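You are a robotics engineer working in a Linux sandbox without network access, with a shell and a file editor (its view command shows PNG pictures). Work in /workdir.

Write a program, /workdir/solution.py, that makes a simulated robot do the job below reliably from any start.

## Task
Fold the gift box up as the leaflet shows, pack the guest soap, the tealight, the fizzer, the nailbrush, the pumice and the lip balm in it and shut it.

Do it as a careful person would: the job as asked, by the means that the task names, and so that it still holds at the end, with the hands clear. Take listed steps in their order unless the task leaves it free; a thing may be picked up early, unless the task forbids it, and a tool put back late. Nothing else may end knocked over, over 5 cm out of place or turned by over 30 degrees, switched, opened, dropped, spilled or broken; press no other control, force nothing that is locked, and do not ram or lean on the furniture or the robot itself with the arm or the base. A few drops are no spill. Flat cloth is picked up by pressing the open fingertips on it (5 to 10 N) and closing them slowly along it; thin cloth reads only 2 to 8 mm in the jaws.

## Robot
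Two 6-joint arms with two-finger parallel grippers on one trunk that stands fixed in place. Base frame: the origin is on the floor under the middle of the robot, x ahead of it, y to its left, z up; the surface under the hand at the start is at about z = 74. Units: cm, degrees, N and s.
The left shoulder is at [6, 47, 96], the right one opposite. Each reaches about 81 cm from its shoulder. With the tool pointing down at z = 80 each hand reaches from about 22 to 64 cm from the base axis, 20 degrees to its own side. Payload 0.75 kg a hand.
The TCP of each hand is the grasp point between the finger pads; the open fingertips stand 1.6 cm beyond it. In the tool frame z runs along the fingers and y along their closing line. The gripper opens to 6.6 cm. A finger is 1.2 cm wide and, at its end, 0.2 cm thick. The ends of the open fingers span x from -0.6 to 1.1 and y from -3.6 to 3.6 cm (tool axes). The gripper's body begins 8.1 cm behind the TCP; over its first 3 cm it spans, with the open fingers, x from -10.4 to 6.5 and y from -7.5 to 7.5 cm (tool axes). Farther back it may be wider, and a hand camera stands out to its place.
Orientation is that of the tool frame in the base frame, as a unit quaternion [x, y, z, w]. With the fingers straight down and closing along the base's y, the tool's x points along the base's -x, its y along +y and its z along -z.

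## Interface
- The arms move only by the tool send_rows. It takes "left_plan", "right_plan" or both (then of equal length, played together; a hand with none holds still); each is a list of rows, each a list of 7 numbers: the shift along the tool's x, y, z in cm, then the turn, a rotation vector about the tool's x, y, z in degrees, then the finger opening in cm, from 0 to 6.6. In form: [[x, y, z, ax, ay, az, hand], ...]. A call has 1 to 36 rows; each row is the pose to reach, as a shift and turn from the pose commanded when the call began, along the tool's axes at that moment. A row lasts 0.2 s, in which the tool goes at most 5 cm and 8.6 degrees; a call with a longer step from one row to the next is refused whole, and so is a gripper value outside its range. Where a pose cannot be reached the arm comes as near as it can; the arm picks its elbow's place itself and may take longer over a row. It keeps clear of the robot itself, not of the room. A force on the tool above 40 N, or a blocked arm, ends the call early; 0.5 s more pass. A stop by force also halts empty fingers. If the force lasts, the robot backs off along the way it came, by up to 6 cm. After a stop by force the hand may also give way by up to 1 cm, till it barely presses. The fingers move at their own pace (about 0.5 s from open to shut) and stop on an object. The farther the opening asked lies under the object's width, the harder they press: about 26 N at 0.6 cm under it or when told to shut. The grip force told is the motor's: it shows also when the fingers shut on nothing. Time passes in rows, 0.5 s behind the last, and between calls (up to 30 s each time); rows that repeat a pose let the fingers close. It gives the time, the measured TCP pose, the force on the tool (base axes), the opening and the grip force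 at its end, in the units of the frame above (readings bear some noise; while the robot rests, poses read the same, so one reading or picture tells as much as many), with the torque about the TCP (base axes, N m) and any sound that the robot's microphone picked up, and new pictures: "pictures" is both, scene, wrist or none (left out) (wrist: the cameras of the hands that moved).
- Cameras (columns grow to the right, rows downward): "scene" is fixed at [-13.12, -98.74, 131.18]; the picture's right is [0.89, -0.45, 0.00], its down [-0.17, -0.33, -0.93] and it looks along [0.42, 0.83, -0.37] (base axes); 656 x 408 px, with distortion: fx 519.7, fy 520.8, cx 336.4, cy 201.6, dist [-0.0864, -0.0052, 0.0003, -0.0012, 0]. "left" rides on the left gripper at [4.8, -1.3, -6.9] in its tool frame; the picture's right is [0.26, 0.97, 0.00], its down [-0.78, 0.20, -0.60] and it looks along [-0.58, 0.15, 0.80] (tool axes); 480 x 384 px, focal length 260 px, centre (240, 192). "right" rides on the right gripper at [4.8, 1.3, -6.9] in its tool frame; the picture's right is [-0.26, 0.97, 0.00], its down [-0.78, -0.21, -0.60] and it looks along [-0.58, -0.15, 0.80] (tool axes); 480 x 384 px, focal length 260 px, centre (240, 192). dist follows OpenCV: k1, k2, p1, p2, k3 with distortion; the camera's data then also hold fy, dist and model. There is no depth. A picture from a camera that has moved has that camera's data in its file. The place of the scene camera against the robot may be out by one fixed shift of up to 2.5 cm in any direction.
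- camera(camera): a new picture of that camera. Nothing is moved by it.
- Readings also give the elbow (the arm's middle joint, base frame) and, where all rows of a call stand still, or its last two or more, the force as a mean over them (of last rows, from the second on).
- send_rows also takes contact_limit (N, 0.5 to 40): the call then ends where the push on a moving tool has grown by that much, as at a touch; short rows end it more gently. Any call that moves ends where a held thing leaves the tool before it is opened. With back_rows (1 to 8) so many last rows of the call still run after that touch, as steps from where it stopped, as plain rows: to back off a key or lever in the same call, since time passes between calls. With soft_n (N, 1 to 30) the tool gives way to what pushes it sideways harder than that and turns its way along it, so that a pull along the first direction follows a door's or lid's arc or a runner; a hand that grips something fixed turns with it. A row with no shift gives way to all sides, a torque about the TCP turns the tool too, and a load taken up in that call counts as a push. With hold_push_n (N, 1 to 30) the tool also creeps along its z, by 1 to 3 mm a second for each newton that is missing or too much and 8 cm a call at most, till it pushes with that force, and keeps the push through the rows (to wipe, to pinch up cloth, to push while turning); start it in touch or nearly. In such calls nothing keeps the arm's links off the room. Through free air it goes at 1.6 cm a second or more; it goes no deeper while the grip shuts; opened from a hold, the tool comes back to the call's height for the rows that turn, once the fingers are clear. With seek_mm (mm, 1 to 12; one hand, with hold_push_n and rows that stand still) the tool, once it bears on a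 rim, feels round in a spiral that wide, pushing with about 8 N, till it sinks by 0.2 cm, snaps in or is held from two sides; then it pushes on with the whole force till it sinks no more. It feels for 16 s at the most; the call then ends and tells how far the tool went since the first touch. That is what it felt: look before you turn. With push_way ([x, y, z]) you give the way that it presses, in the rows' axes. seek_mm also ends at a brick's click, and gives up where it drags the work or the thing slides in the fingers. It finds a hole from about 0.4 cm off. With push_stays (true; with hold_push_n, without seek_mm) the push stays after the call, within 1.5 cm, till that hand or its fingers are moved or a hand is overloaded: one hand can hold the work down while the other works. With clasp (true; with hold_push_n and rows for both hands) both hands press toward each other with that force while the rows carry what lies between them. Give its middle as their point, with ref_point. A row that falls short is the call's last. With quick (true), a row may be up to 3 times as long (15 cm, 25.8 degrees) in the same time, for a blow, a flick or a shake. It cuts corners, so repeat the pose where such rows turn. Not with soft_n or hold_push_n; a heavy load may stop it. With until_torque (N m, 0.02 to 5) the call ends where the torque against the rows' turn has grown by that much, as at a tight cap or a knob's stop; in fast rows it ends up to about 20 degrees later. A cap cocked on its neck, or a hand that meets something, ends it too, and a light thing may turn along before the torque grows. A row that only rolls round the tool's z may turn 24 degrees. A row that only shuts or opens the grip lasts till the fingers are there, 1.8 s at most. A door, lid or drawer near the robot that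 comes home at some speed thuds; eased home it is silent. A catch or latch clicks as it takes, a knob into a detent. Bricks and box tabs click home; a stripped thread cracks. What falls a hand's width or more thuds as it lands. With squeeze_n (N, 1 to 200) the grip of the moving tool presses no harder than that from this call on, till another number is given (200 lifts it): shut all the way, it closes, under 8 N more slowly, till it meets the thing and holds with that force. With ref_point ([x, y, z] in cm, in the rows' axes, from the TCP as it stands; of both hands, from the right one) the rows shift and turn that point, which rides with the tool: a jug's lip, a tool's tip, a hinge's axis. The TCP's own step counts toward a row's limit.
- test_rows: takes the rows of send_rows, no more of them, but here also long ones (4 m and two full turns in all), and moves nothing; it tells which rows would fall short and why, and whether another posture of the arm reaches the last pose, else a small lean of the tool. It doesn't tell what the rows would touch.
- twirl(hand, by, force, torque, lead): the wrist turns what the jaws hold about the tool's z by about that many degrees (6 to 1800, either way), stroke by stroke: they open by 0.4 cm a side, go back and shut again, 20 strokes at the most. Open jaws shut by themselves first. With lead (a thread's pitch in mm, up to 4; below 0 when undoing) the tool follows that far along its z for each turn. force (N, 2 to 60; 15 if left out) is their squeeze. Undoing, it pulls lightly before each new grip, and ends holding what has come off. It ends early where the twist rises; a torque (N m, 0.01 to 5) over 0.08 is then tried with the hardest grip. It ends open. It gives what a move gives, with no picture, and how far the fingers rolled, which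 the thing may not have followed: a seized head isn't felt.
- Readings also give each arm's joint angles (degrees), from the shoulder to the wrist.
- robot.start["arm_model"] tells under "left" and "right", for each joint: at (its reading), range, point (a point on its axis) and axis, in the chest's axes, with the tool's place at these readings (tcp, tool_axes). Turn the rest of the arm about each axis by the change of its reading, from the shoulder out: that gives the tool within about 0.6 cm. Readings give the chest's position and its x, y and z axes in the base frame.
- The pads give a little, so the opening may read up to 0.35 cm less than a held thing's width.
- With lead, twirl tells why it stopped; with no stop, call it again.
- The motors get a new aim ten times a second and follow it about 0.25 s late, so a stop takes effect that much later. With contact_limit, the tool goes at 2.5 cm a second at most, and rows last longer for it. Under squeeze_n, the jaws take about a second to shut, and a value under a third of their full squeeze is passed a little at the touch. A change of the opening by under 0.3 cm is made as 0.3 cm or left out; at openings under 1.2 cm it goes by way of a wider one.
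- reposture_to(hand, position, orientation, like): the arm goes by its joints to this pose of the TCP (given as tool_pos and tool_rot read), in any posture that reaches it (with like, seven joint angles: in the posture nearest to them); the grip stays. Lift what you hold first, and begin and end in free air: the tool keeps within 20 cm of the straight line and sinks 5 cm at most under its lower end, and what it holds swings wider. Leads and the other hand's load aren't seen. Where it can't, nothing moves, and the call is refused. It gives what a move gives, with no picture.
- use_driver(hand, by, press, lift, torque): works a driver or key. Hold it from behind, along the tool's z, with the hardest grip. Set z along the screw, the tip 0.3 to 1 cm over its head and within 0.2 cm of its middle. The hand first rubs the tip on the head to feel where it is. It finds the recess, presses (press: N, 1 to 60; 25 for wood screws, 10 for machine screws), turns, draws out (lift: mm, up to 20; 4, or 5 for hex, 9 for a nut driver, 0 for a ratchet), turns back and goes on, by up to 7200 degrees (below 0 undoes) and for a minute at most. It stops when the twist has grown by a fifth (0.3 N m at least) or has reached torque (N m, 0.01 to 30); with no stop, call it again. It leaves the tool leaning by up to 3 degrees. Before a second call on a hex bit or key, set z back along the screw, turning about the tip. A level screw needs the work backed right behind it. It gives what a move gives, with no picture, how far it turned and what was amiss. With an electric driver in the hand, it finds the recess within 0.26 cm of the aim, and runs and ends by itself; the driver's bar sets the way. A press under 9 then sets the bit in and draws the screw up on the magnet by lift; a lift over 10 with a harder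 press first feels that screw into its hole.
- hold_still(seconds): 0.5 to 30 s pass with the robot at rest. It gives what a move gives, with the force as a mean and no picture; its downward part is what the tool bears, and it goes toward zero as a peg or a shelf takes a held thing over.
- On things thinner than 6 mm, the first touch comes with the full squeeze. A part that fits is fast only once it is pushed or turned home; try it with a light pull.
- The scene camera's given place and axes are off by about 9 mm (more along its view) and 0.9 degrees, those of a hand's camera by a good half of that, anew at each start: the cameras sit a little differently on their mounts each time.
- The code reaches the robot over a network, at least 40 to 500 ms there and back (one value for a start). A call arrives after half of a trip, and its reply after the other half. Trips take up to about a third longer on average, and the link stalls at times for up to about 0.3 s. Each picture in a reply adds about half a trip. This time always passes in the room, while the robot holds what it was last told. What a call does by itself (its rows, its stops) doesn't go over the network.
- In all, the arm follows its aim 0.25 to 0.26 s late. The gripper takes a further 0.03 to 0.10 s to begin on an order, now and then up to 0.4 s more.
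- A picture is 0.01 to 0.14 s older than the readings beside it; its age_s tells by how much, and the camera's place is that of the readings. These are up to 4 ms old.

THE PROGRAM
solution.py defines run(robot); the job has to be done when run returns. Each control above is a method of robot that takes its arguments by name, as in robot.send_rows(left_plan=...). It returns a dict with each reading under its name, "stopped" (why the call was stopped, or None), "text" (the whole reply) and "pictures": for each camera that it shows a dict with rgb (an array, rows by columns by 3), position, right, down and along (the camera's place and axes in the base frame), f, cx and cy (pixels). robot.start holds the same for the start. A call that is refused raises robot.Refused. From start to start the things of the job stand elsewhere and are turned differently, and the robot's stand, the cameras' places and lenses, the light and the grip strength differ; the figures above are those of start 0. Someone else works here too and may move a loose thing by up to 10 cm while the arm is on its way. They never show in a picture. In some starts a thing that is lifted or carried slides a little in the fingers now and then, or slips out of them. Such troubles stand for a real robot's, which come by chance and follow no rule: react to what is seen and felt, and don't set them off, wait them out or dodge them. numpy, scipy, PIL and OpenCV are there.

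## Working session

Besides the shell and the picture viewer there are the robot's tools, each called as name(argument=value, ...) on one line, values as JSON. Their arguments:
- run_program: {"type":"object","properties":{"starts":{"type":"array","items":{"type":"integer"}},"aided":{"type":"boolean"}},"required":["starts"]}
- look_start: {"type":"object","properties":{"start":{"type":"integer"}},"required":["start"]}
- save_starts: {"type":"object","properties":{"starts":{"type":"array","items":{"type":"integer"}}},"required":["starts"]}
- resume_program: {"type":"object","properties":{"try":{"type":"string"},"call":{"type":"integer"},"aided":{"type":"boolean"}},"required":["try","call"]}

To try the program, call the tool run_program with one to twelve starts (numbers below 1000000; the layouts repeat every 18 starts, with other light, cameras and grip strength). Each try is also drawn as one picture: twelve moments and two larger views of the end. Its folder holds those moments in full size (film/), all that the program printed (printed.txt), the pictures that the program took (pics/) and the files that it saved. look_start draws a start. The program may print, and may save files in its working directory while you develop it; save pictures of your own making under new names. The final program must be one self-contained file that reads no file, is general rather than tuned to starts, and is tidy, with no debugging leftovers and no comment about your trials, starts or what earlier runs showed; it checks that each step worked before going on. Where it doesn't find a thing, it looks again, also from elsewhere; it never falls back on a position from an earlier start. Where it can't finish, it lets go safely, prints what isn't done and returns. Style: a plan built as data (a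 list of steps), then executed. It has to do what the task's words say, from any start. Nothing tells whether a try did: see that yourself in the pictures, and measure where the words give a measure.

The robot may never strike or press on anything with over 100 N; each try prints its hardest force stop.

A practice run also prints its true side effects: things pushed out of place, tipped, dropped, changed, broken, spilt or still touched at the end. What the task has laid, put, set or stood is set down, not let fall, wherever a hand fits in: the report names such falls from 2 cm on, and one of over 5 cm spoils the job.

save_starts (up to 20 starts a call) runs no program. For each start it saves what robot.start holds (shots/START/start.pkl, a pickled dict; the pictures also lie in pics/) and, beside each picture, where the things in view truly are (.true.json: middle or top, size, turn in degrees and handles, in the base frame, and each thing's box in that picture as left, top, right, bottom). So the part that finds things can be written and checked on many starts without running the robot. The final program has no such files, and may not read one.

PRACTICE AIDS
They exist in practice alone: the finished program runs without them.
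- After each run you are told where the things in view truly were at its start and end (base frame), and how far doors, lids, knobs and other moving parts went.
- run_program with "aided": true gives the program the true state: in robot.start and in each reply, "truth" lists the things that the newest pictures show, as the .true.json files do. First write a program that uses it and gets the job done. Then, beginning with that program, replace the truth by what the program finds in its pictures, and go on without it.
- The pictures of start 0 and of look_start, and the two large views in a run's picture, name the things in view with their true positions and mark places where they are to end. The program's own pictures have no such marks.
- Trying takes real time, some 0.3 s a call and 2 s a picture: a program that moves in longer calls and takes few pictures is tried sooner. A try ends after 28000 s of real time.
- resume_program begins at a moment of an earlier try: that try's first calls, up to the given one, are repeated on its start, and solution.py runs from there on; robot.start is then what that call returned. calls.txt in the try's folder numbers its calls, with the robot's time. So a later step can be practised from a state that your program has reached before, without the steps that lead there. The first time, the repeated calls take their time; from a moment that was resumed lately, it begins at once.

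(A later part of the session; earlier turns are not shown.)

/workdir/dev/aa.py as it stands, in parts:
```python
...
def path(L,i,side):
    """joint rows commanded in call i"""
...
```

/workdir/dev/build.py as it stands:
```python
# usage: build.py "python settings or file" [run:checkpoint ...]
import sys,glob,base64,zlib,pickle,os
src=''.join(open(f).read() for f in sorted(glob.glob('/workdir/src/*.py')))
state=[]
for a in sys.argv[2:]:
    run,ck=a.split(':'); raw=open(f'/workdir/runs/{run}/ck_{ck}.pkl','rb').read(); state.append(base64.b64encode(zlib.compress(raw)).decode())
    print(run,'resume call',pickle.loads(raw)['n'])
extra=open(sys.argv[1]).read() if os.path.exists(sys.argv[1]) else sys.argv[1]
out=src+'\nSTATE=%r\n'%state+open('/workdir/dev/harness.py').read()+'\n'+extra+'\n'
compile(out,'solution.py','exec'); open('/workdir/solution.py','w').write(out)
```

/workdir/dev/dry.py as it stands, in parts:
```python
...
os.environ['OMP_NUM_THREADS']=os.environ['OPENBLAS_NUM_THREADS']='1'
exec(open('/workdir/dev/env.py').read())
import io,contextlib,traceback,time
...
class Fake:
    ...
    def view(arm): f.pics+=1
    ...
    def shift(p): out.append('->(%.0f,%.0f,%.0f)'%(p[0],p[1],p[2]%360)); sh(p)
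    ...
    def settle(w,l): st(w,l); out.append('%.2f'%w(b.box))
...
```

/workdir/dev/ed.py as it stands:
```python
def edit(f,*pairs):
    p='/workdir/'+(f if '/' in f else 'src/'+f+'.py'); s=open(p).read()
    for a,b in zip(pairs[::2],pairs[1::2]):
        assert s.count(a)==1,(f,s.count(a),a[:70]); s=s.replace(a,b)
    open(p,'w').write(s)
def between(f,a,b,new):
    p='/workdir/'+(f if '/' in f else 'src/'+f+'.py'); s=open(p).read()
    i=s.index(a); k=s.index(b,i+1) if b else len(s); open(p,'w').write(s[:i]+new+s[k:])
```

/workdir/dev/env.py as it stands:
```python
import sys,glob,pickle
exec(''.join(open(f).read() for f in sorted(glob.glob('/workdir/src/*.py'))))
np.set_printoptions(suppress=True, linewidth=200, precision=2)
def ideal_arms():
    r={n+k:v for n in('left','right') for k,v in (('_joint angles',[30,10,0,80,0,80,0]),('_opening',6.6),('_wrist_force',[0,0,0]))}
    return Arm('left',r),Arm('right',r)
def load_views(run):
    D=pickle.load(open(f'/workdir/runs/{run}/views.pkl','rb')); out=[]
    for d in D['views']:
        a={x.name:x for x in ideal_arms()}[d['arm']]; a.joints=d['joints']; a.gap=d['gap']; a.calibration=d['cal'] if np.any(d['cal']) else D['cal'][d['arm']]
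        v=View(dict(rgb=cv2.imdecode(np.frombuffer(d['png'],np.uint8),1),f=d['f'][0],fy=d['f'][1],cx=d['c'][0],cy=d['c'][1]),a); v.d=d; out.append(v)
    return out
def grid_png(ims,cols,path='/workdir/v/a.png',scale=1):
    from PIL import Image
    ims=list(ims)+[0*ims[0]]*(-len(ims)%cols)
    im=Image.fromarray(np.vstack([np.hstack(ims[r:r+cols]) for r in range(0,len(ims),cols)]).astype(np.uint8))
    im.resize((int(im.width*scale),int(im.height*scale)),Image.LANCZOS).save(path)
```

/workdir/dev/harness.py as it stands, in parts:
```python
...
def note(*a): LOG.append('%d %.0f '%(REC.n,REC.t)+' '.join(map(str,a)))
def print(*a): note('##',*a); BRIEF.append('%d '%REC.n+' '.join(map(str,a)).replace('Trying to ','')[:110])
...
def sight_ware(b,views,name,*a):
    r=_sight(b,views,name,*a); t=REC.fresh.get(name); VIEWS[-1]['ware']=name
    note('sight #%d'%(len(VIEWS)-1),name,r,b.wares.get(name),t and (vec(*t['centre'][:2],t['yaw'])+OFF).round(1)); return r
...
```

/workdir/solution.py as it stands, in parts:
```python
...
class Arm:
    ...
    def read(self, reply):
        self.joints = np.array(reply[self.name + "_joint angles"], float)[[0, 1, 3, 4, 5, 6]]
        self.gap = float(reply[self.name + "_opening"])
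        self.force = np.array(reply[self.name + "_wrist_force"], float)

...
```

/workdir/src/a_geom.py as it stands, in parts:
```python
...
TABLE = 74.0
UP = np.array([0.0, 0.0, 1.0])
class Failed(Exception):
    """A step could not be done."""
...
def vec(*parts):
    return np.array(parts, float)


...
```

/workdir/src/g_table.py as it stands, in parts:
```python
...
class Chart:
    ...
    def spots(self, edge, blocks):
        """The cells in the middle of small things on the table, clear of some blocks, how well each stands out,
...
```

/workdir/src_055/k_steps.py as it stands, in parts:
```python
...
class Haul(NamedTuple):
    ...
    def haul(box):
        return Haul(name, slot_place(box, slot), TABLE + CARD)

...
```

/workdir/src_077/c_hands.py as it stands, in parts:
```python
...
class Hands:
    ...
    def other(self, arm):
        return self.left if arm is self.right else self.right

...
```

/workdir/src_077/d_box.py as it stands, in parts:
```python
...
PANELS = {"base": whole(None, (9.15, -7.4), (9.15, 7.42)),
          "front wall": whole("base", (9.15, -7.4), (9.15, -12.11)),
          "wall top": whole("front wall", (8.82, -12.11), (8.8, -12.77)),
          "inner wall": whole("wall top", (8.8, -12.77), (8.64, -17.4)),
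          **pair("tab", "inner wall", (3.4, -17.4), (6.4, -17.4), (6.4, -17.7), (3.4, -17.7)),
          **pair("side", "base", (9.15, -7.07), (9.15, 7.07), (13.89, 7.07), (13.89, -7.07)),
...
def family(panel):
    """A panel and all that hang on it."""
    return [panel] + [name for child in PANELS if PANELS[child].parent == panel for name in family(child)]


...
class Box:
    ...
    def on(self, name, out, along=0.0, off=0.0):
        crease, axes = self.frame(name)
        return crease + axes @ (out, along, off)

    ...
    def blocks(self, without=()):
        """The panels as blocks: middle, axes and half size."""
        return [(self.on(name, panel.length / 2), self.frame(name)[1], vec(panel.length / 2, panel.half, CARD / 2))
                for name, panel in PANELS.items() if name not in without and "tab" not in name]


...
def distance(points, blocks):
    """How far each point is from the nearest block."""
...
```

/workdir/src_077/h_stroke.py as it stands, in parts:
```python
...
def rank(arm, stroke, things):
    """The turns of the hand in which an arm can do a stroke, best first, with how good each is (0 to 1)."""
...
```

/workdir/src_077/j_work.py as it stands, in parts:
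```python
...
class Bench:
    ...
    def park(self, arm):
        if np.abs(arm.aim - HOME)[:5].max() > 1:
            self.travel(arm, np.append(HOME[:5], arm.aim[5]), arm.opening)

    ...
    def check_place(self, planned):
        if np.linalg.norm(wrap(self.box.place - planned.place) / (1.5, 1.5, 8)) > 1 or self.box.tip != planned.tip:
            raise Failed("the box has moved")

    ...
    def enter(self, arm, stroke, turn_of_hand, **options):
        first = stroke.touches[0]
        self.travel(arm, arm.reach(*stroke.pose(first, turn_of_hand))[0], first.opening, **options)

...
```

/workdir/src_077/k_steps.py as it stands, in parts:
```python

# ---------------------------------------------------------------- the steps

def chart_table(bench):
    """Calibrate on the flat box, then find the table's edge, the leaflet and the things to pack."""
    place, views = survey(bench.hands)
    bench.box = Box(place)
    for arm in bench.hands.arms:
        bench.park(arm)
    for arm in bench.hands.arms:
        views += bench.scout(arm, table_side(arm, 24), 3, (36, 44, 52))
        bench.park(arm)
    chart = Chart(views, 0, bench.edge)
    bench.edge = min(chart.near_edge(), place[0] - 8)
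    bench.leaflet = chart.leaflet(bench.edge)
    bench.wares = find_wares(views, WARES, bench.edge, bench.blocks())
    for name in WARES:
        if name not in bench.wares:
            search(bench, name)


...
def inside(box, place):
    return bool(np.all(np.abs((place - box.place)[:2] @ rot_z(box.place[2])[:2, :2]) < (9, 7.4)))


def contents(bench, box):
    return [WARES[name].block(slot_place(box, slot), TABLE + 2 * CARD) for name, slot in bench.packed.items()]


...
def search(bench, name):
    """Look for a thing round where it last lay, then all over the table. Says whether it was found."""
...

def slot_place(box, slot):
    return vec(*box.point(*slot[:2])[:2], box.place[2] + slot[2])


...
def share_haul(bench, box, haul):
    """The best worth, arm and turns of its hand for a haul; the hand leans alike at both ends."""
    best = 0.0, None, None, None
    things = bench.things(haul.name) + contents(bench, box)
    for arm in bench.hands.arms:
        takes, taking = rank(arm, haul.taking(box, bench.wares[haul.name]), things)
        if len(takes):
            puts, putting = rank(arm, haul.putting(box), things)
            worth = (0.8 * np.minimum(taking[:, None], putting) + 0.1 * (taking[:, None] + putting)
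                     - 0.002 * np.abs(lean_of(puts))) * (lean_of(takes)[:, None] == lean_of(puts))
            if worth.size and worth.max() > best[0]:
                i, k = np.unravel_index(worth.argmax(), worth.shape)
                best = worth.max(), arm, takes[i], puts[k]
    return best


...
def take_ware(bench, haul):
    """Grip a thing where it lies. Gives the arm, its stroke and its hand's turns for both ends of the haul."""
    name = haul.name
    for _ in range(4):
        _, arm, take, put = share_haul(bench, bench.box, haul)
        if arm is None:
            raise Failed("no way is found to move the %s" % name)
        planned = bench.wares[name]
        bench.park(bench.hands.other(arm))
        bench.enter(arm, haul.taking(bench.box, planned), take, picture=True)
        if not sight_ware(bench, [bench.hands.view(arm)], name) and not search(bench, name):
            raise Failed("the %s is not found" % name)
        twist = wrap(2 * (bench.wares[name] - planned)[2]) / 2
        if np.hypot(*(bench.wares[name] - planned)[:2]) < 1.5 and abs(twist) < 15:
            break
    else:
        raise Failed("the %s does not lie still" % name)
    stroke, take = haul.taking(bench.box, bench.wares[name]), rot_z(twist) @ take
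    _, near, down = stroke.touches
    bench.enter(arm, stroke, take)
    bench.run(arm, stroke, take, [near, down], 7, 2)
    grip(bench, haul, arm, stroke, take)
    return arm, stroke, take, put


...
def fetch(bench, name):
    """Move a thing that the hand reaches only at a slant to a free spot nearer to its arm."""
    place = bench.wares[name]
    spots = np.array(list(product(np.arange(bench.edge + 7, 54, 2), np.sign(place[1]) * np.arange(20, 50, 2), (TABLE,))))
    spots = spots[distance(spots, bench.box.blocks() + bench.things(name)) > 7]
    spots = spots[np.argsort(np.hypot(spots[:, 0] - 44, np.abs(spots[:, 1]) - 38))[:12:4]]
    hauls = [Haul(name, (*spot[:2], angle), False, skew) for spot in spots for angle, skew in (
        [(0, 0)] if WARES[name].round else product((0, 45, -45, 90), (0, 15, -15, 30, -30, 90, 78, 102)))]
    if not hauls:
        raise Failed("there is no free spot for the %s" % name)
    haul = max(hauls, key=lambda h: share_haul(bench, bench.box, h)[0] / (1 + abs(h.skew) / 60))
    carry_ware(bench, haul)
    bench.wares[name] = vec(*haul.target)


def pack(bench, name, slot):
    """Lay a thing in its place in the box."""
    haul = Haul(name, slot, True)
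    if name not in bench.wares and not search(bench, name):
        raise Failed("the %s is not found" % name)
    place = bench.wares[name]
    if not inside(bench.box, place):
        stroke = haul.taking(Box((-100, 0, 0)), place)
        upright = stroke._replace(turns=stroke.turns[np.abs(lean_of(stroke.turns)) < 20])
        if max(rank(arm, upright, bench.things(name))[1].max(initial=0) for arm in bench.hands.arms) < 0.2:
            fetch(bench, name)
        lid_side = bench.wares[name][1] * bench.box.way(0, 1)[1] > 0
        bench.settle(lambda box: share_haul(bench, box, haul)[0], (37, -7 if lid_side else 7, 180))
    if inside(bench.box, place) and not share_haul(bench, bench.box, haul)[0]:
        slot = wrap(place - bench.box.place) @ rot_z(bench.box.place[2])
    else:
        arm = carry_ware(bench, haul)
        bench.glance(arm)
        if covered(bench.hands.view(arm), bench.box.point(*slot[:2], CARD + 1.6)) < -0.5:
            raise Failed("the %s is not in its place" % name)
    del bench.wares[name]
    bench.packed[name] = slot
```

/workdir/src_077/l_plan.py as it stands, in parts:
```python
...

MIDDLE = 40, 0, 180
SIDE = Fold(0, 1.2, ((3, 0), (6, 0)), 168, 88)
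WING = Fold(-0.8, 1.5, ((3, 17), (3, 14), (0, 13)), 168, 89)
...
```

View /workdir/v/a.png

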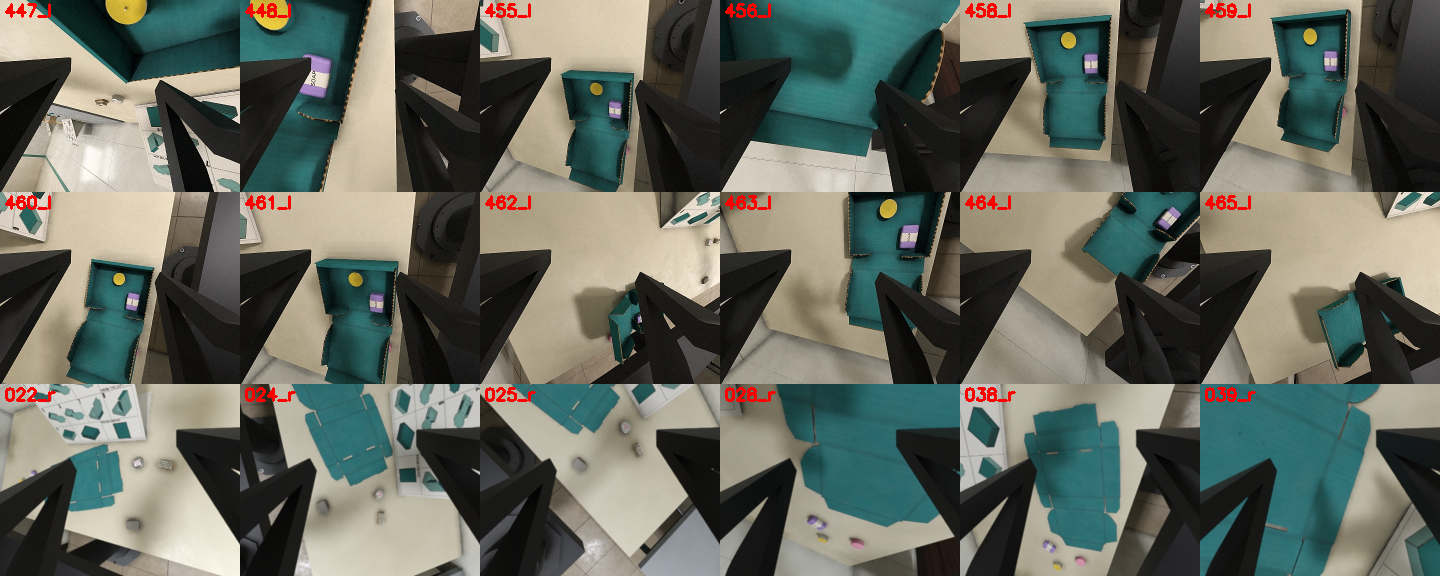

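```bash
cd /workdir && python - <<'E'
import sys; sys.path.insert(0,'/workdir/dev')
from ed import *
edit('k_steps','''def contents(bench, box):
''','''def beside(box, places):
    """How far places on the table are from the box and its open lid, seen from above."""
    columns = places[..., None, :] * (1, 1, 0) + np.outer(TABLE + np.arange(0, 15, 0.5), UP)
    return distance(columns, box.blocks()).min(-1)


def contents(bench, box):
''','''def slot_place(box, slot):
''','''def seek(bench, name):
    """Search for a thing till it is found, the second time with the box taken aside, as its lid may hide it."""
    if search(bench, name):
        return
    last = bench.wares.get(name, bench.box.on("lid", PANELS["lid"].length))
    bench.settle(lambda box: beside(box, last) / 50, MIDDLE)
    if not search(bench, name):
        raise Failed("the %s is not found" % name)


def slot_place(box, slot):
''','''    best = 0.0, None, None, None
    things = bench.things(haul.name) + contents(bench, box)
    for arm in bench.hands.arms:
        takes, taking = rank(arm, haul.taking(box, bench.wares[haul.name]), things)
''','''    best, place = (0.0, None, None, None), bench.wares[haul.name]
    if not inside(box, place) and beside(box, place) < 2.5:
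        return best
    things = bench.things(haul.name) + contents(bench, box)
    for arm in bench.hands.arms:
        takes, taking = rank(arm, haul.taking(box, place), things)
''','''        planned = bench.wares[name]
        bench.park(bench.hands.other(arm))
        bench.enter(arm, haul.taking(bench.box, planned), take, picture=True)
        if not sight_ware(bench, [bench.hands.view(arm)], name) and not search(bench, name):
            raise Failed("the %s is not found" % name)
''','''        box, planned = bench.box, bench.wares[name]
        bench.park(bench.hands.other(arm))
        bench.enter(arm, haul.taking(box, planned), take, picture=True)
        if not sight_ware(bench, [bench.hands.view(arm)], name):
            seek(bench, name)
            bench.check_place(box)
''','''    if name not in bench.wares and not search(bench, name):
        raise Failed("the %s is not found" % name)
''','''    if name not in bench.wares:
        seek(bench, name)
''','''    spots = spots[distance(spots, bench.box.blocks() + bench.things(name)) > 7]
''','''    spots = spots[np.minimum(beside(bench.box, spots), distance(spots, bench.things(name))) > 7]
''','''# ---------------------------------------------------------------- the steps

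''','''# ---------------------------------------------------------------- the steps

MIDDLE = 40, 0, 180


''')
edit('l_plan','''MIDDLE = 40, 0, 180
''','')
E
python dev/dry.py 2>&1 | sed 's/^\([0-9]* [^ ]* e[0-9]*\).*|gs/\1 gs/' | cut -c1-220; sed -n '100,150p' dev/harness.py
```

```text
0 (42,11,179) e26 gs 0.62|t 0.97|f 0.71|n ->(37,-8,180) 0.70|p fetch-15 0.75 0.61|lb ->(36,0,180) 0.48|shut 0.86  T915 P87 cpu33
1 (50,-15,14) e25 gs ->(37,0,0) 0.50|t 0.93|f 0.38|n 0.64|p 0.31|lb 0.68|shut 0.83  T881 P84 cpu32
2 (44,-5,172) e25 gs 0.62|t ->(37,8,180) 0.97|f 0.71|n 0.61|p 0.56|lb 0.26|shut 0.66  T866 P84 cpu18
3 (43,5,164) e27 gs 0.62|t 0.97|f 0.71|n ->(37,-8,180) 0.70|p 0.62|lb ->(37,-5,180) 0.49|shut 0.97  T904 P88 cpu21
4 (49,-5,186) e36 gs fetch-30 0.78 0.62|t fetch0 0.48 0.97|f 0.71|n ->(43,-2,180) 0.70|p 0.62|lb 0.59|shut 0.84  T950 P90 cpu30
5 (36,1,194) e22 gs 0.62|t 0.97|f 0.71|n ->(37,-8,180) 0.64|p 0.60|lb ->(37,-5,180) 0.50|shut 0.97  T894 P88 cpu23
6 (44,-3,159) e22 gs 0.62|t 0.97|f 0.71|n ->(37,-8,180) 0.63|p 0.62|lb 0.49|shut 0.93  T849 P82 cpu16
7 (43,-10,191) e23 gs 0.62|t ->(40,8,180) 0.95|f 0.71|n 0.61|p 0.42|lb ->(38,0,180) 0.59|shut 0.84  T918 P88 cpu20
8 (38,6,166) e23 gs fetch-15 0.86 0.62|t 0.97|f 0.71|n ->(38,-2,190) 0.54|p 0.62|lb 0.59|shut 0.93  T901 P87 cpu26
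9 (44,-4,3) e23 gs fetch-30 0.77 0.27|t 0.33|f ->(37,8,0) 0.68|n ->(37,-8,0) 0.70|p 0.62|lb 0.68|shut 0.66  T929 P87 cpu21
10 (34,-1,200) e25 gs 0.62|t 0.97|f ->(37,8,180) 0.71|n 0.63|p 0.56|lb 0.26|shut 0.66  T883 P86 cpu18
11 (41,-0,206) e25 gs 0.62|t 0.97|f 0.71|n ->(37,-8,180) 0.70|p 0.61|lb ->(37,0,180) 0.59|shut 0.83  T855 P84 cpu18
12 (44,1,27) e22 gs 0.26|t 0.33|f ->(37,8,0) 0.71|n ->(37,-8,0) 0.70|p 0.62|lb 0.68|shut 0.66  T887 P84 cpu17
13 (48,3,160) e30 gs 0.62|t 0.97|f 0.71|n ->(37,-8,180) 0.61|p fetch0 0.47 0.61|lb 0.58|shut 0.93  T892 P85 cpu26
14 (46,9,164) e31 gs 0.62|t 0.95|f 0.71|n ->(38,-5,180) 0.70|p fetch-30 0.27 0.62|lb 0.70|shut 0.91  T917 P87 cpu26
15 (40,0,155) e22 gs 0.62|t 0.97|f 0.71|n ->(37,-8,180) 0.63|p ->(36,-2,170) 0.59|lb 0.72|shut 0.89  T865 P84 cpu25
16 (42,-7,215) e26 gs ->(37,8,180) 0.62|t 0.97|f 0.71|n 0.63|p 0.52|lb 0.26|shut 0.66  T852 P82 cpu21
17 (41,0,38) e23 gs 0.27|t 0.33|f ->(37,8,0) 0.71|n ->(37,-8,0) 0.70|p 0.62|lb 0.68|shut 0.66  T868 P82 cpu18
def begin(robot):
    global REC,FIRST
    sts=[pickle.loads(zlib.decompress(base64.b64decode(s))) for s in STATE]
    now=np.array([np.array(robot.start[n+'_joint angles'])[[0,1,3,4,5,6]] for n in('left','right')])
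    st=min(sts,key=lambda s:np.abs(np.array([a['joints'] for a in s['arms']])-now).sum()) if sts and robot.start['time']>1 else None
    REC=Rec(robot,st['n'] if st else 0); hands=Hands(REC); REC.hands=hands; b=Bench(hands)
    if st:
        for a,d in zip(hands.arms,st['arms']): a.__dict__.update(d)
        b.__dict__.update(st['rest']); b.box=Box(st['place'],st['angles'],st.get('tip',0)); b.depth=dict(zip(hands.arms,st['depth'])); OFF[:]=st['off']; FIRST=st['first']
        if st['holder']:
            i,t,rest,held=st['holder']; b.holder=hands.arms[i],Stroke([Touch(p,b.box.tipped(r[3] if r else 0),f,*r[:3]) for p,f,*r in t],*rest),held
    return b,st
def save(b):
    pickle.dump(REC.log,open('log.pkl','wb')); open('log.txt','w').write('\n'.join(LOG)+'\n')
    pickle.dump(dict(views=VIEWS,cal={a.name:a.calibration for a in b.hands.arms}),open('views.pkl','wb'))
    builtins.print('\n'.join(BRIEF[-5:]))
def run(robot):
    global FIRST,STEP
    t0=time.time(); b,st=begin(robot); k=-1
    try:
        if not st:
            if not attempt(b,Step('find',chart_table)): return
            FIRST=b.box.place; VIEWS[0]['place']=FIRST; g=REC.truth.get('gift box')
            if g: OFF[:]=wrap(FIRST-vec(*g['centre'][:2],g['yaw']))
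            note('charted',FIRST,'off',OFF,'edge',b.edge,'leaflet',b.leaflet[0],{n[:3]:p.round(1).tolist() for n,p in b.wares.items()})
        plan=make_plan(Box(FIRST))
        for k in range(st['index'] if st else 0,min(st['index']+STEPS,len(plan)) if st and STEPS else UNTIL or len(plan)):
            STEP=k; checkpoint(b,str(k),k); note('== step',k,plan[k].what)
            if not attempt(b,plan[k],TRIES): break
        else: k+=1; checkpoint(b,str(k),k)
        attempt(b,Step('clear',finish),1)
    except Exception: print(traceback.format_exc()[-700:]); BRIEF.append(LOG[-1][-400:])
    finally:
        BRIEF.append('reached step %d, call %d, t %.0f, real %.0f'%(k,REC.n,REC.t,time.time()-t0)); save(b)
TRIES=9
```

```bash
cd /workdir && python - <<'E'
import sys; sys.path.insert(0,'/workdir/dev')
from ed import *
edit('k_steps','''def beside(box, places):
    """How far places on the table are from the box and its open lid, seen from above."""
    columns = places[..., None, :] * (1, 1, 0) + np.outer(TABLE + np.arange(0, 15, 0.5), UP)
    return distance(columns, box.blocks()).min(-1)
''','''def off_lid(box, places):
    """How far places on the table are from the open lid, seen from above."""
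    columns = places[..., None, :] * (1, 1, 0) + np.outer(TABLE + np.arange(0, 15, 0.5), UP)
    return distance(columns, box.blocks(set(PANELS) - set(family("back wall")))).min(-1)
''','beside(box, last)','off_lid(box, last)','beside(box, place) < 2.5','off_lid(box, place) < 2.5',
'''np.minimum(beside(bench.box, spots), distance(spots, bench.things(name))) > 7''','''np.minimum(off_lid(bench.box, spots), distance(spots, bench.box.blocks() + bench.things(name))) > 7''')
E
python dev/dry.py 0 2 7 10 2>&1 | sed 's/^\([0-9]* [^ ]* e[0-9]*\).*|gs/\1 gs/' | cut -c1-220
cat > /tmp/hide.py <<'E'
_pack=pack; ONCE=[]
def pack(b,name,slot):
    if name=='lip balm' and not ONCE:
        ONCE.append(1); true=b.wares[name]; note('true',true)
        b.shift(vec(true[0]-2,true[1]+19,180)); b.wares[name]=true+(0,-9.5,0)
        note('hidden',off_lid(b.box,true),off_lid(b.box,b.wares[name]))
    return _pack(b,name,slot)
E
python dev/build.py /tmp/hide.py 076_start92:17
```

```text
0 (42,11,179) e26 gs 0.62|t 0.97|f 0.71|n ->(37,-8,180) 0.70|p fetch-15 0.75 0.61|lb ->(36,0,180) 0.48|shut 0.86  T915 P87 cpu42
2 (44,-5,172) e25 gs 0.62|t 0.93|f 0.71|n ->(37,-8,180) 0.61|p 0.62|lb 0.72|shut 0.93  T868 P84 cpu35
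7 (43,-10,191) e23 gs 0.62|t 0.75|f 0.71|n ->(37,-8,180) 0.70|p 0.62|lb ->(37,-5,190) 0.36|shut 1.00  T909 P88 cpu22
10 (34,-1,200) e25 gs 0.62|t 0.97|f 0.71|n ->(37,-8,180) 0.62|p 0.62|lb 0.72|shut 0.93  T885 P86 cpu19
076_start92 resume call 394
```

resume_program(try="076_start92", call=394, aided=true)

```text
start 92: the program ran to its end; ended at 1139 s after 66 calls; force stops 0; side effects: none; picture: runs/079_start92/film.png
truly, at the start (base frame, cm): gift box middle [44.0, -4.9, 74.1], turned 172.0 degrees; guest soap middle [44.0, 30.3, 74.9], turned -146.0 degrees; gift box inside top [44.0, -5.1, 74.3], turned 172.0 degrees; tealight middle [43.7, 20.1, 74.8], turned 145.0 degrees; fizzer middle [55.6, 30.8, 74.9], turned -121.0 degrees; nailbrush middle [61.4, -27.0, 74.9], turned 167.0 degrees; pumice middle [54.0, -47.4, 74.9], turned -47.0 degrees; lip balm middle [44.1, -40.2, 74.9], turned 29.0 degrees; gift box lid middle [41.4, -23.8, 74.1], turned to 0.0 degrees (shut 90.0, open 0.0); gift box lid flap middle [40.1, -32.5, 74.1], turned to 0.0 degrees (shut 90.0, open 0.0); gift box right lid wing middle [31.0, -22.6, 74.1], turned to 0.0 degrees (shut 90.0, open 0.0); gift box back wall middle [42.7, -14.6, 74.1], turned to -0.0 degrees (shut 90.0, open 0.0); gift box left lid wing middle [51.7, -25.5, 74.1], turned to 0.0 degrees (shut 90.0, open 0.0); gift box right back ear middle [31.3, -12.9, 74.1], turned to 0.0 degrees (shut 90.0, open 0.0); gift box left back ear middle [54.1, -16.1, 74.1], turned to 0.0 degrees (shut 90.0, open 0.0); gift box right front ear middle [34.0, 6.6, 74.1], turned to -0.0 degrees (shut 90.0, open 0.0)
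truly, at the end (base frame, cm): gift box middle [40.4, 0.3, 74.1], turned -177.0 degrees; guest soap middle [45.4, -2.3, 75.2], turned 95.0 degrees; gift box inside top [40.4, 0.1, 74.3], turned -177.0 degrees; tealight middle [39.1, 2.9, 75.1], turned -16.0 degrees; fizzer middle [34.5, 2.8, 75.2], turned 153.0 degrees; nailbrush middle [40.2, -2.7, 75.2], turned -87.0 degrees; pumice middle [35.6, -2.9, 75.2], turned 92.0 degrees; lip balm middle [44.3, 3.8, 75.2], turned -150.0 degrees; gift box wall top middle [40.0, 7.4, 78.9], turned to 81.0 degrees (shut 90.0, open 0.0); gift box front wall middle [40.0, 7.7, 76.5], turned to 89.5 degrees (shut 90.0, open 0.0); gift box back wall middle [40.9, -7.2, 76.5], turned to 87.5 degrees (shut 90.0, open 0.0); gift box inner wall middle [40.1, 7.0, 76.6], turned to 98.0 degrees (shut 90.0, open 0.0); gift box right back ear middle [34.4, -7.2, 76.5], turned to 89.4 degrees (shut 90.0, open 0.0); gift box left back ear middle [47.3, -6.4, 76.5], turned to 89.4 degrees (shut 90.0, open 0.0); gift box lid middle [40.5, -0.4, 78.5], turned to 95.2 degrees (shut 90.0, open 0.0)
truly, parts that move: gift box lid turns from 90 (shut) to 0 (open) degrees: 0 at the start, -0.4 to 95.2 on the way, 95.2 at the end; gift box lid flap turns from 90 (shut) to 0 (open) degrees: 0 at the start, 0 to 123.5 on the way, 84.4 at the end; gift box right lid wing turns from 90 (shut) to 0 (open) degrees: 0 at the start, 0 to 172 on the way, 89.9 at the end; gift box back wall turns from 90 (shut) to 0 (open) degrees: -0 at the start, -0.4 to 90.5 on the way, 87.5 at the end; gift box left lid wing turns from 90 (shut) to 0 (open) degrees: 0 at the start, 0 to 172 on the way, 89.9 at the end; gift box right back ear turns from 90 (shut) to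 0 (open) degrees: 0 at the start, -78.9 to 167.3 on the way, 89.4 at the end; gift box left back ear turns from 90 (shut) to 0 (open) degrees: 0 at the start, -77.3 to 158.5 on the way, 89.4 at the end; gift box right front ear turns from 90 (shut) to 0 (open) degrees: -0 at the start, -78.9 to 170 on the way, 89.6 at the end
427 pack the lip balm: the box has moved.
reached step 19, call 460, t 1139, real 292
```

```bash
cd /workdir; ls; cat src/*.py > solution.py; python -m py_compile solution.py; wc solution.py; awk 'length>130' solution.py | wc -l; diff -r src src_077 | grep -v pyc | head -200
```

```text
__pycache__
dev
exp
final_064.py
final_068.py
final_077.py
pics
runs
shots
solution.py
src
src_055
src_056
src_061
src_062
src_063
src_064
src_066
src_068
src_073
src_076
src_077
src_old
start0
v
  2630  16771 131575 solution.py
0
diff -r src/k_steps.py src_077/k_steps.py
5,7d4
< MIDDLE = 40, 0, 180
< 
< 
377,382d373
< def off_lid(box, places):
<     """How far places on the table are from the open lid, seen from above."""
<     columns = places[..., None, :] * (1, 1, 0) + np.outer(TABLE + np.arange(0, 15, 0.5), UP)
<     return distance(columns, box.blocks(set(PANELS) - set(family("back wall")))).min(-1)
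< 
< 
420,429d410
< def seek(bench, name):
<     """Search for a thing till it is found, the second time with the box taken aside, as its lid may hide it."""
<     if search(bench, name):
<         return
<     last = bench.wares.get(name, bench.box.on("lid", PANELS["lid"].length))
<     bench.settle(lambda box: off_lid(box, last) / 50, MIDDLE)
<     if not search(bench, name):
<         raise Failed("the %s is not found" % name)
< 
< 
468,470c449
<     best, place = (0.0, None, None, None), bench.wares[haul.name]
<     if not inside(box, place) and off_lid(box, place) < 2.5:
<         return best
---
>     best = 0.0, None, None, None
473c452
<         takes, taking = rank(arm, haul.taking(box, place), things)
---
>         takes, taking = rank(arm, haul.taking(box, bench.wares[haul.name]), things)
504c483
<         box, planned = bench.box, bench.wares[name]
---
>         planned = bench.wares[name]
506,509c485,487
<         bench.enter(arm, haul.taking(box, planned), take, picture=True)
<         if not sight_ware(bench, [bench.hands.view(arm)], name):
<             seek(bench, name)
<             bench.check_place(box)
---
>         bench.enter(arm, haul.taking(bench.box, planned), take, picture=True)
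>         if not sight_ware(bench, [bench.hands.view(arm)], name) and not search(bench, name):
>             raise Failed("the %s is not found" % name)
567c545
<     spots = spots[np.minimum(off_lid(bench.box, spots), distance(spots, bench.box.blocks() + bench.things(name))) > 7]
---
>     spots = spots[distance(spots, bench.box.blocks() + bench.things(name)) > 7]
581,582c559,560
<     if name not in bench.wares:
<         seek(bench, name)
---
>     if name not in bench.wares and not search(bench, name):
>         raise Failed("the %s is not found" % name)
diff -r src/l_plan.py src_077/l_plan.py
10a11
> MIDDLE = 40, 0, 180
```

```bash
cd /workdir; cp -r src src_080; python - <<'E'
import ast,re
s=open('solution.py').read()
t=ast.parse(s)
names=[]
for n in ast.walk(t):
    if isinstance(n,(ast.FunctionDef,ast.ClassDef)): names.append(n.name)
for n in t.body:
    if isinstance(n,ast.Assign):
        for x in n.targets:
            for y in ast.walk(x):
                if isinstance(y,ast.Name): names.append(y.id)
    if isinstance(n,(ast.Import,ast.ImportFrom)):
        for a in n.names: names.append((a.asname or a.name).split('.')[0])
for n in sorted(set(names)):
    if len(re.findall(r'\b'+n+r'\b',s))<2: print('unused',n)
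print([l for l in s.splitlines() if '#' in l][:40])
print(re.findall(r'open\(|imwrite|pickle|truth|\.save\(',s))
E
cat src/l_plan.py; sed -n 370,640p src/k_steps.py
```

```text
['# ---------------------------------------------------------------- geometry', '# ---------------------------------------------------------------- the arms', '# Joint offsets, shift and tilt of the shoulder, shift and turn of the camera on its mount.', '# ---------------------------------------------------------------- the box', "# ---------------------------------------------------------------- the hands' shape and what is in their way", '# ---------------------------------------------------------------- pictures', '# ---------------------------------------------------------------- following the box in pictures', '# ---------------------------------------------------------------- the flat blank and the calibration', '# ---------------------------------------------------------------- the table and the things on it', '# ---------------------------------------------------------------- strokes: fingertip paths with forces', '# ---------------------------------------------------------------- the strokes that fold the box', '# ---------------------------------------------------------------- moving among the things on the table', '    # ------------------------------------------------------------ through free air', '    # ------------------------------------------------------------ keeping the box in sight', '    # ------------------------------------------------------------ in touch', '    # ------------------------------------------------------------ bringing the box to where the hands can work', '# ---------------------------------------------------------------- the steps', '# ----------------------------------------------------------------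 packing', '# ---------------------------------------------------------------- the plan']
[]


# ---------------------------------------------------------------- the plan

class Step(NamedTuple):
    what: str
    action: Callable
    arguments: tuple = ()


SIDE = Fold(0, 1.2, ((3, 0), (6, 0)), 168, 88)
WING = Fold(-0.8, 1.5, ((3, 17), (3, 14), (0, 13)), 168, 89)
FLAP = Fold(0, 1.5, ((0, 15), (0, 13.5)), 118, 58)
SLOTS = {"guest soap": (-4.6, 3.0, 90), "tealight": (0.9, -2.4, 0), "fizzer": (5.3, -2.4, 0),
         "nailbrush": (0.0, 3.0, 90), "pumice": (4.7, 3.0, 90), "lip balm": (-4.3, -3.0, 0)}


def make_plan(box):
    """The steps of the job. Each fold names the place of the box at which the arms reach it best."""
    near, far = ("right", "left") if cos(box.place[2]) < 0 else ("left", "right")
    return [
        Step("fold up the near side", fold_up, (near + " side", SIDE, (42, 0, 180))),
        Step("fold up the far side", fold_up, (far + " side", SIDE, (37, 0, 180))),
        *(Step("turn in the %s front ear" % side, turn_in, (side + " front ear", MIDDLE)) for side in (far, near)),
        Step("roll the front wall over and lock it", lock_front, (MIDDLE,)),
        *(Step("turn in the %s back ear" % side, turn_in, (side + " back ear", MIDDLE)) for side in (far, near)),
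        Step("raise the back wall", raise_back, (80, 25, MIDDLE)),
        Step("fold the far wing of the lid", fold_up, (far + " wing", WING, (40, 8, 170))),
        Step("fold the flap of the lid", fold_up, ("flap", FLAP, (40, 8, 175))),
        Step("fold the near wing of the lid", fold_up, (near + " wing", WING, (40, 10, 195))),
        Step("set the box on its base", set_down, (MIDDLE,)),
        *(Step("pack the " + name, pack, (name, slot)) for name, slot in SLOTS.items()),
        Step("shut the lid", shut_lid, (MIDDLE,))]


def attempt(bench, step, tries=9):
    """Do a step; after a trouble get the hands clear, look again and go on from what is seen."""
    bench.tried = []
    for count in range(tries):
        bench.turned = None
        try:
            if count and bench.box:
                bench.look(*(name for name, doubt in bench.doubts.items() if doubt > 5))
            step.action(bench, *step.arguments)
            return True
        except (Failed, bench.hands.robot.Refused) as trouble:
            print("Trying to %s: %s." % (step.what, trouble))
            bench.tried += [] if bench.turned is None else [bench.turned]
            bench.recover()
    return False


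def finish(bench):
    bench.let_go()
    for arm in bench.hands.arms:
        bench.park(arm)


def run(robot):
    bench = Bench(Hands(robot))
    if not attempt(bench, Step("find the box and the things", chart_table)):
        print("Nothing is done: the box was not found.")
        return
    plan = make_plan(bench.box)
    while plan and attempt(bench, plan[0]):
        plan.pop(0)
    attempt(bench, Step("take the hands clear", finish), 1)
    print("Not done: %s." % "; ".join(step.what for step in plan) if plan else "The box is folded, packed and shut.")
GRIP = 10


def inside(box, place):
    return bool(np.all(np.abs((place - box.place)[:2] @ rot_z(box.place[2])[:2, :2]) < (9, 7.4)))


def off_lid(box, places):
    """How far places on the table are from the open lid, seen from above."""
    columns = places[..., None, :] * (1, 1, 0) + np.outer(TABLE + np.arange(0, 15, 0.5), UP)
    return distance(columns, box.blocks(set(PANELS) - set(family("back wall")))).min(-1)


def contents(bench, box):
    return [WARES[name].block(slot_place(box, slot), TABLE + 2 * CARD) for name, slot in bench.packed.items()]


def sight_ware(bench, views, name, reach=3):
    """Note where views show a thing, and any other that is not packed yet. Says whether they show it.
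    Within a reach of where it last lay its shape is enough, for it may have turned over."""
    names = [other for other in WARES if other not in bench.packed]
    found = find_wares(views, names, bench.edge, bench.box.blocks() + [bench.leaflet])
    if name not in found:
        found |= find_inside(views[-1], name, bench.box, contents(bench, bench.box))
    if name not in found:
        likes = find_wares(views, [name], bench.edge, bench.box.blocks() + bench.things(name), 0.2)
        found |= {name: place for place in likes.values() if np.hypot(*(place - bench.wares.get(name, 0))[:2]) < reach}
    bench.wares |= {other: place for other, place in found.items() if other == name or other not in bench.wares
                    or np.hypot(*(place - bench.wares[other])[:2]) < 12}
    return name in found


def search(bench, name):
    """Look for a thing round where it last lay, then all over the table. Says whether it was found."""
    areas = [(arm, table_side(arm, bench.edge + 2), 4, (30, 38, 46)) for arm in bench.hands.arms]
    if name in bench.wares:
        last = vec(*bench.wares[name][:2], TABLE)
        areas.sort(key=lambda area: area[0].sign * last[1])
        areas[:0] = [(areas[0][0], middle + vec(*product((-8, 0, 8), (-8, 0, 8), (0,))), 2, (28, 35, 42))
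                     for middle in (last, bench.box.point(0, 0))]
    views = []
    for arm, *area in areas:
        bench.park(bench.hands.other(arm))
        for view in bench.scout(arm, *area):
            views.append(view)
            if sight_ware(bench, [view], name):
                return True
    return bool(views) and sight_ware(bench, views, name, np.inf)


def seek(bench, name):
    """Search for a thing till it is found, the second time with the box taken aside, as its lid may hide it."""
    if search(bench, name):
        return
    last = bench.wares.get(name, bench.box.on("lid", PANELS["lid"].length))
    bench.settle(lambda box: off_lid(box, last) / 50, MIDDLE)
    if not search(bench, name):
        raise Failed("the %s is not found" % name)


def slot_place(box, slot):
    return vec(*box.point(*slot[:2])[:2], box.place[2] + slot[2])


def lean_of(turns):
    """How far hands lean about their closing line, toward their camera's side or away from it."""
    return np.round(np.degrees(np.arcsin(turns[..., 2, 0])))


class Haul(NamedTuple):
    """A thing's way to a target in the box or on the table; the fingers close across it, or askew by an angle."""
    name: str
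    target: tuple
    boxed: bool
    skew: float = 0

    @property
    def width(self):
        return WARES[self.name].size[1 if abs(self.skew) < 45 else 0]

    def held_by(self, arm):
        return -0.6 < arm.gap - self.width < 0.6 + abs(self.skew) / 30

    def stroke(self, box, place, play):
        yaws = range(0, 360, 15) if WARES[self.name].round else (0, 180)
        turns = ramps(rot_z(place[2] + self.skew)[:, 1], (0,), yaws, range(0, 46, 9))
        return handling(box, vec(*place[:2], TABLE + CARD * inside(box, place)), turns,
                        min(self.width + play + abs(self.skew) / 25, WIDE_OPEN))

    def taking(self, box, place):
        return self.stroke(box, place, 1.2 if inside(box, place) else 2.4)

    def putting(self, box):
        return self.stroke(box, slot_place(box, self.target) if self.boxed else vec(*self.target), 0.5)


def share_haul(bench, box, haul):
    """The best worth, arm and turns of its hand for a haul; the hand leans alike at both ends."""
    best, place = (0.0, None, None, None), bench.wares[haul.name]
    if not inside(box, place) and off_lid(box, place) < 2.5:
        return best
    things = bench.things(haul.name) + contents(bench, box)
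    for arm in bench.hands.arms:
        takes, taking = rank(arm, haul.taking(box, place), things)
        if len(takes):
            puts, putting = rank(arm, haul.putting(box), things)
            worth = (0.8 * np.minimum(taking[:, None], putting) + 0.1 * (taking[:, None] + putting)
                     - 0.002 * np.abs(lean_of(puts))) * (lean_of(takes)[:, None] == lean_of(puts))
            if worth.size and worth.max() > best[0]:
                i, k = np.unravel_index(worth.argmax(), worth.shape)
                best = worth.max(), arm, takes[i], puts[k]
    return best


def grip(bench, haul, arm, stroke, turn_of_hand):
    """Shut the fingers gently; where they stop short because their tips drag on the floor, raise them a little."""
    down = stroke.touches[-1]
    for rise in (0, 0.4, 0.8):
        bench.run(arm, stroke, turn_of_hand, [down._replace(point=down.point + rise * UP, opening=0.01)],
                  rest=7, squeeze_n=GRIP)
        if haul.held_by(arm):
            return
        if arm.gap < haul.width:
            break
    raise Failed("the %s is not in the fingers" % haul.name)


def take_ware(bench, haul):
    """Grip a thing where it lies. Gives the arm, its stroke and its hand's turns for both ends of the haul."""
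    name = haul.name
    for _ in range(4):
        _, arm, take, put = share_haul(bench, bench.box, haul)
        if arm is None:
            raise Failed("no way is found to move the %s" % name)
        box, planned = bench.box, bench.wares[name]
        bench.park(bench.hands.other(arm))
        bench.enter(arm, haul.taking(box, planned), take, picture=True)
        if not sight_ware(bench, [bench.hands.view(arm)], name):
            seek(bench, name)
            bench.check_place(box)
        twist = wrap(2 * (bench.wares[name] - planned)[2]) / 2
        if np.hypot(*(bench.wares[name] - planned)[:2]) < 1.5 and abs(twist) < 15:
            break
    else:
        raise Failed("the %s does not lie still" % name)
    stroke, take = haul.taking(bench.box, bench.wares[name]), rot_z(twist) @ take
    _, near, down = stroke.touches
    bench.enter(arm, stroke, take)
    bench.run(arm, stroke, take, [near, down], 7, 2)
    grip(bench, haul, arm, stroke, take)
    return arm, stroke, take, put


def bring(bench, arm, stroke, turn_of_hand, **options):
    bench.travel(arm, arm.reach(*stroke.pose(stroke.touches[0], turn_of_hand))[0], 0.01, 1.5, **options)


def lay_ware(bench, haul, arm, stroke, turn_of_hand):
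    """Set the held thing down from above, and lift the hand off it."""
    above, near, down = stroke.touches
    bench.run(arm, stroke, turn_of_hand, [touch._replace(opening=0.01)
                                          for touch in (above, near, down._replace(force=-1.5 * UP))], 6, 2)
    if not haul.held_by(arm):
        raise Failed("the %s has slipped out" % haul.name)
    bench.run(arm, stroke, turn_of_hand, [down], rest=3)
    bench.run(arm, stroke, turn_of_hand, [near, above], 8, 0, squeeze_n=200)
    bench.run(arm, stroke, turn_of_hand, [above._replace(opening=WIDE_OPEN)], rest=3, pictures="wrist")


def carry_ware(bench, haul):
    """Take a thing to its target, or after a trouble back to where it lay. Gives the arm, which is left above it."""
    arm, stroke, take, put = take_ware(bench, haul)
    planned = bench.box
    try:
        bench.run(arm, stroke, take, [stroke.touches[0]._replace(opening=0.01)], 10, 0)
        bring(bench, arm, haul.putting(bench.box), put, picture=haul.boxed)
        if haul.boxed and not bench.glance(arm):
            bench.look(busy=arm)
            bench.park(bench.hands.other(arm))
        bench.check_place(planned)
        lay_ware(bench, haul, arm, haul.putting(bench.box), put)
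    except (Failed, bench.hands.robot.Refused):
        if haul.held_by(arm):
            tip, rot = arm.pose()
            bench.hands.move(arm, [(np.maximum(tip, (-np.inf, -np.inf, TABLE + 8.5)), rot)])
            bring(bench, arm, stroke, take)
            lay_ware(bench, haul, arm, stroke, take)
        else:
            bench.wares[haul.name] = vec(*arm.pose()[0][:2], 0)
        raise
    return arm


def fetch(bench, name):
    """Move a thing that the hand reaches only at a slant to a free spot nearer to its arm."""
    place = bench.wares[name]
    spots = np.array(list(product(np.arange(bench.edge + 7, 54, 2), np.sign(place[1]) * np.arange(20, 50, 2), (TABLE,))))
    spots = spots[np.minimum(off_lid(bench.box, spots), distance(spots, bench.box.blocks() + bench.things(name))) > 7]
    spots = spots[np.argsort(np.hypot(spots[:, 0] - 44, np.abs(spots[:, 1]) - 38))[:12:4]]
    hauls = [Haul(name, (*spot[:2], angle), False, skew) for spot in spots for angle, skew in (
        [(0, 0)] if WARES[name].round else product((0, 45, -45, 90), (0, 15, -15, 30, -30, 90, 78, 102)))]
    if not hauls:
        raise Failed("there is no free spot for the %s" % name)
    haul = max(hauls, key=lambda h: share_haul(bench, bench.box, h)[0] / (1 + abs(h.skew) / 60))
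    carry_ware(bench, haul)
    bench.wares[name] = vec(*haul.target)


def pack(bench, name, slot):
    """Lay a thing in its place in the box."""
    haul = Haul(name, slot, True)
    if name not in bench.wares:
        seek(bench, name)
    place = bench.wares[name]
    if not inside(bench.box, place):
        stroke = haul.taking(Box((-100, 0, 0)), place)
        upright = stroke._replace(turns=stroke.turns[np.abs(lean_of(stroke.turns)) < 20])
        if max(rank(arm, upright, bench.things(name))[1].max(initial=0) for arm in bench.hands.arms) < 0.2:
            fetch(bench, name)
        lid_side = bench.wares[name][1] * bench.box.way(0, 1)[1] > 0
        bench.settle(lambda box: share_haul(bench, box, haul)[0], (37, -7 if lid_side else 7, 180))
    if inside(bench.box, place) and not share_haul(bench, bench.box, haul)[0]:
        slot = wrap(place - bench.box.place) @ rot_z(bench.box.place[2])
    else:
        arm = carry_ware(bench, haul)
        bench.glance(arm)
        if covered(bench.hands.view(arm), bench.box.point(*slot[:2], CARD + 1.6)) < -0.5:
            raise Failed("the %s is not in its place" % name)
    del bench.wares[name]
    bench.packed[name] = slot
```

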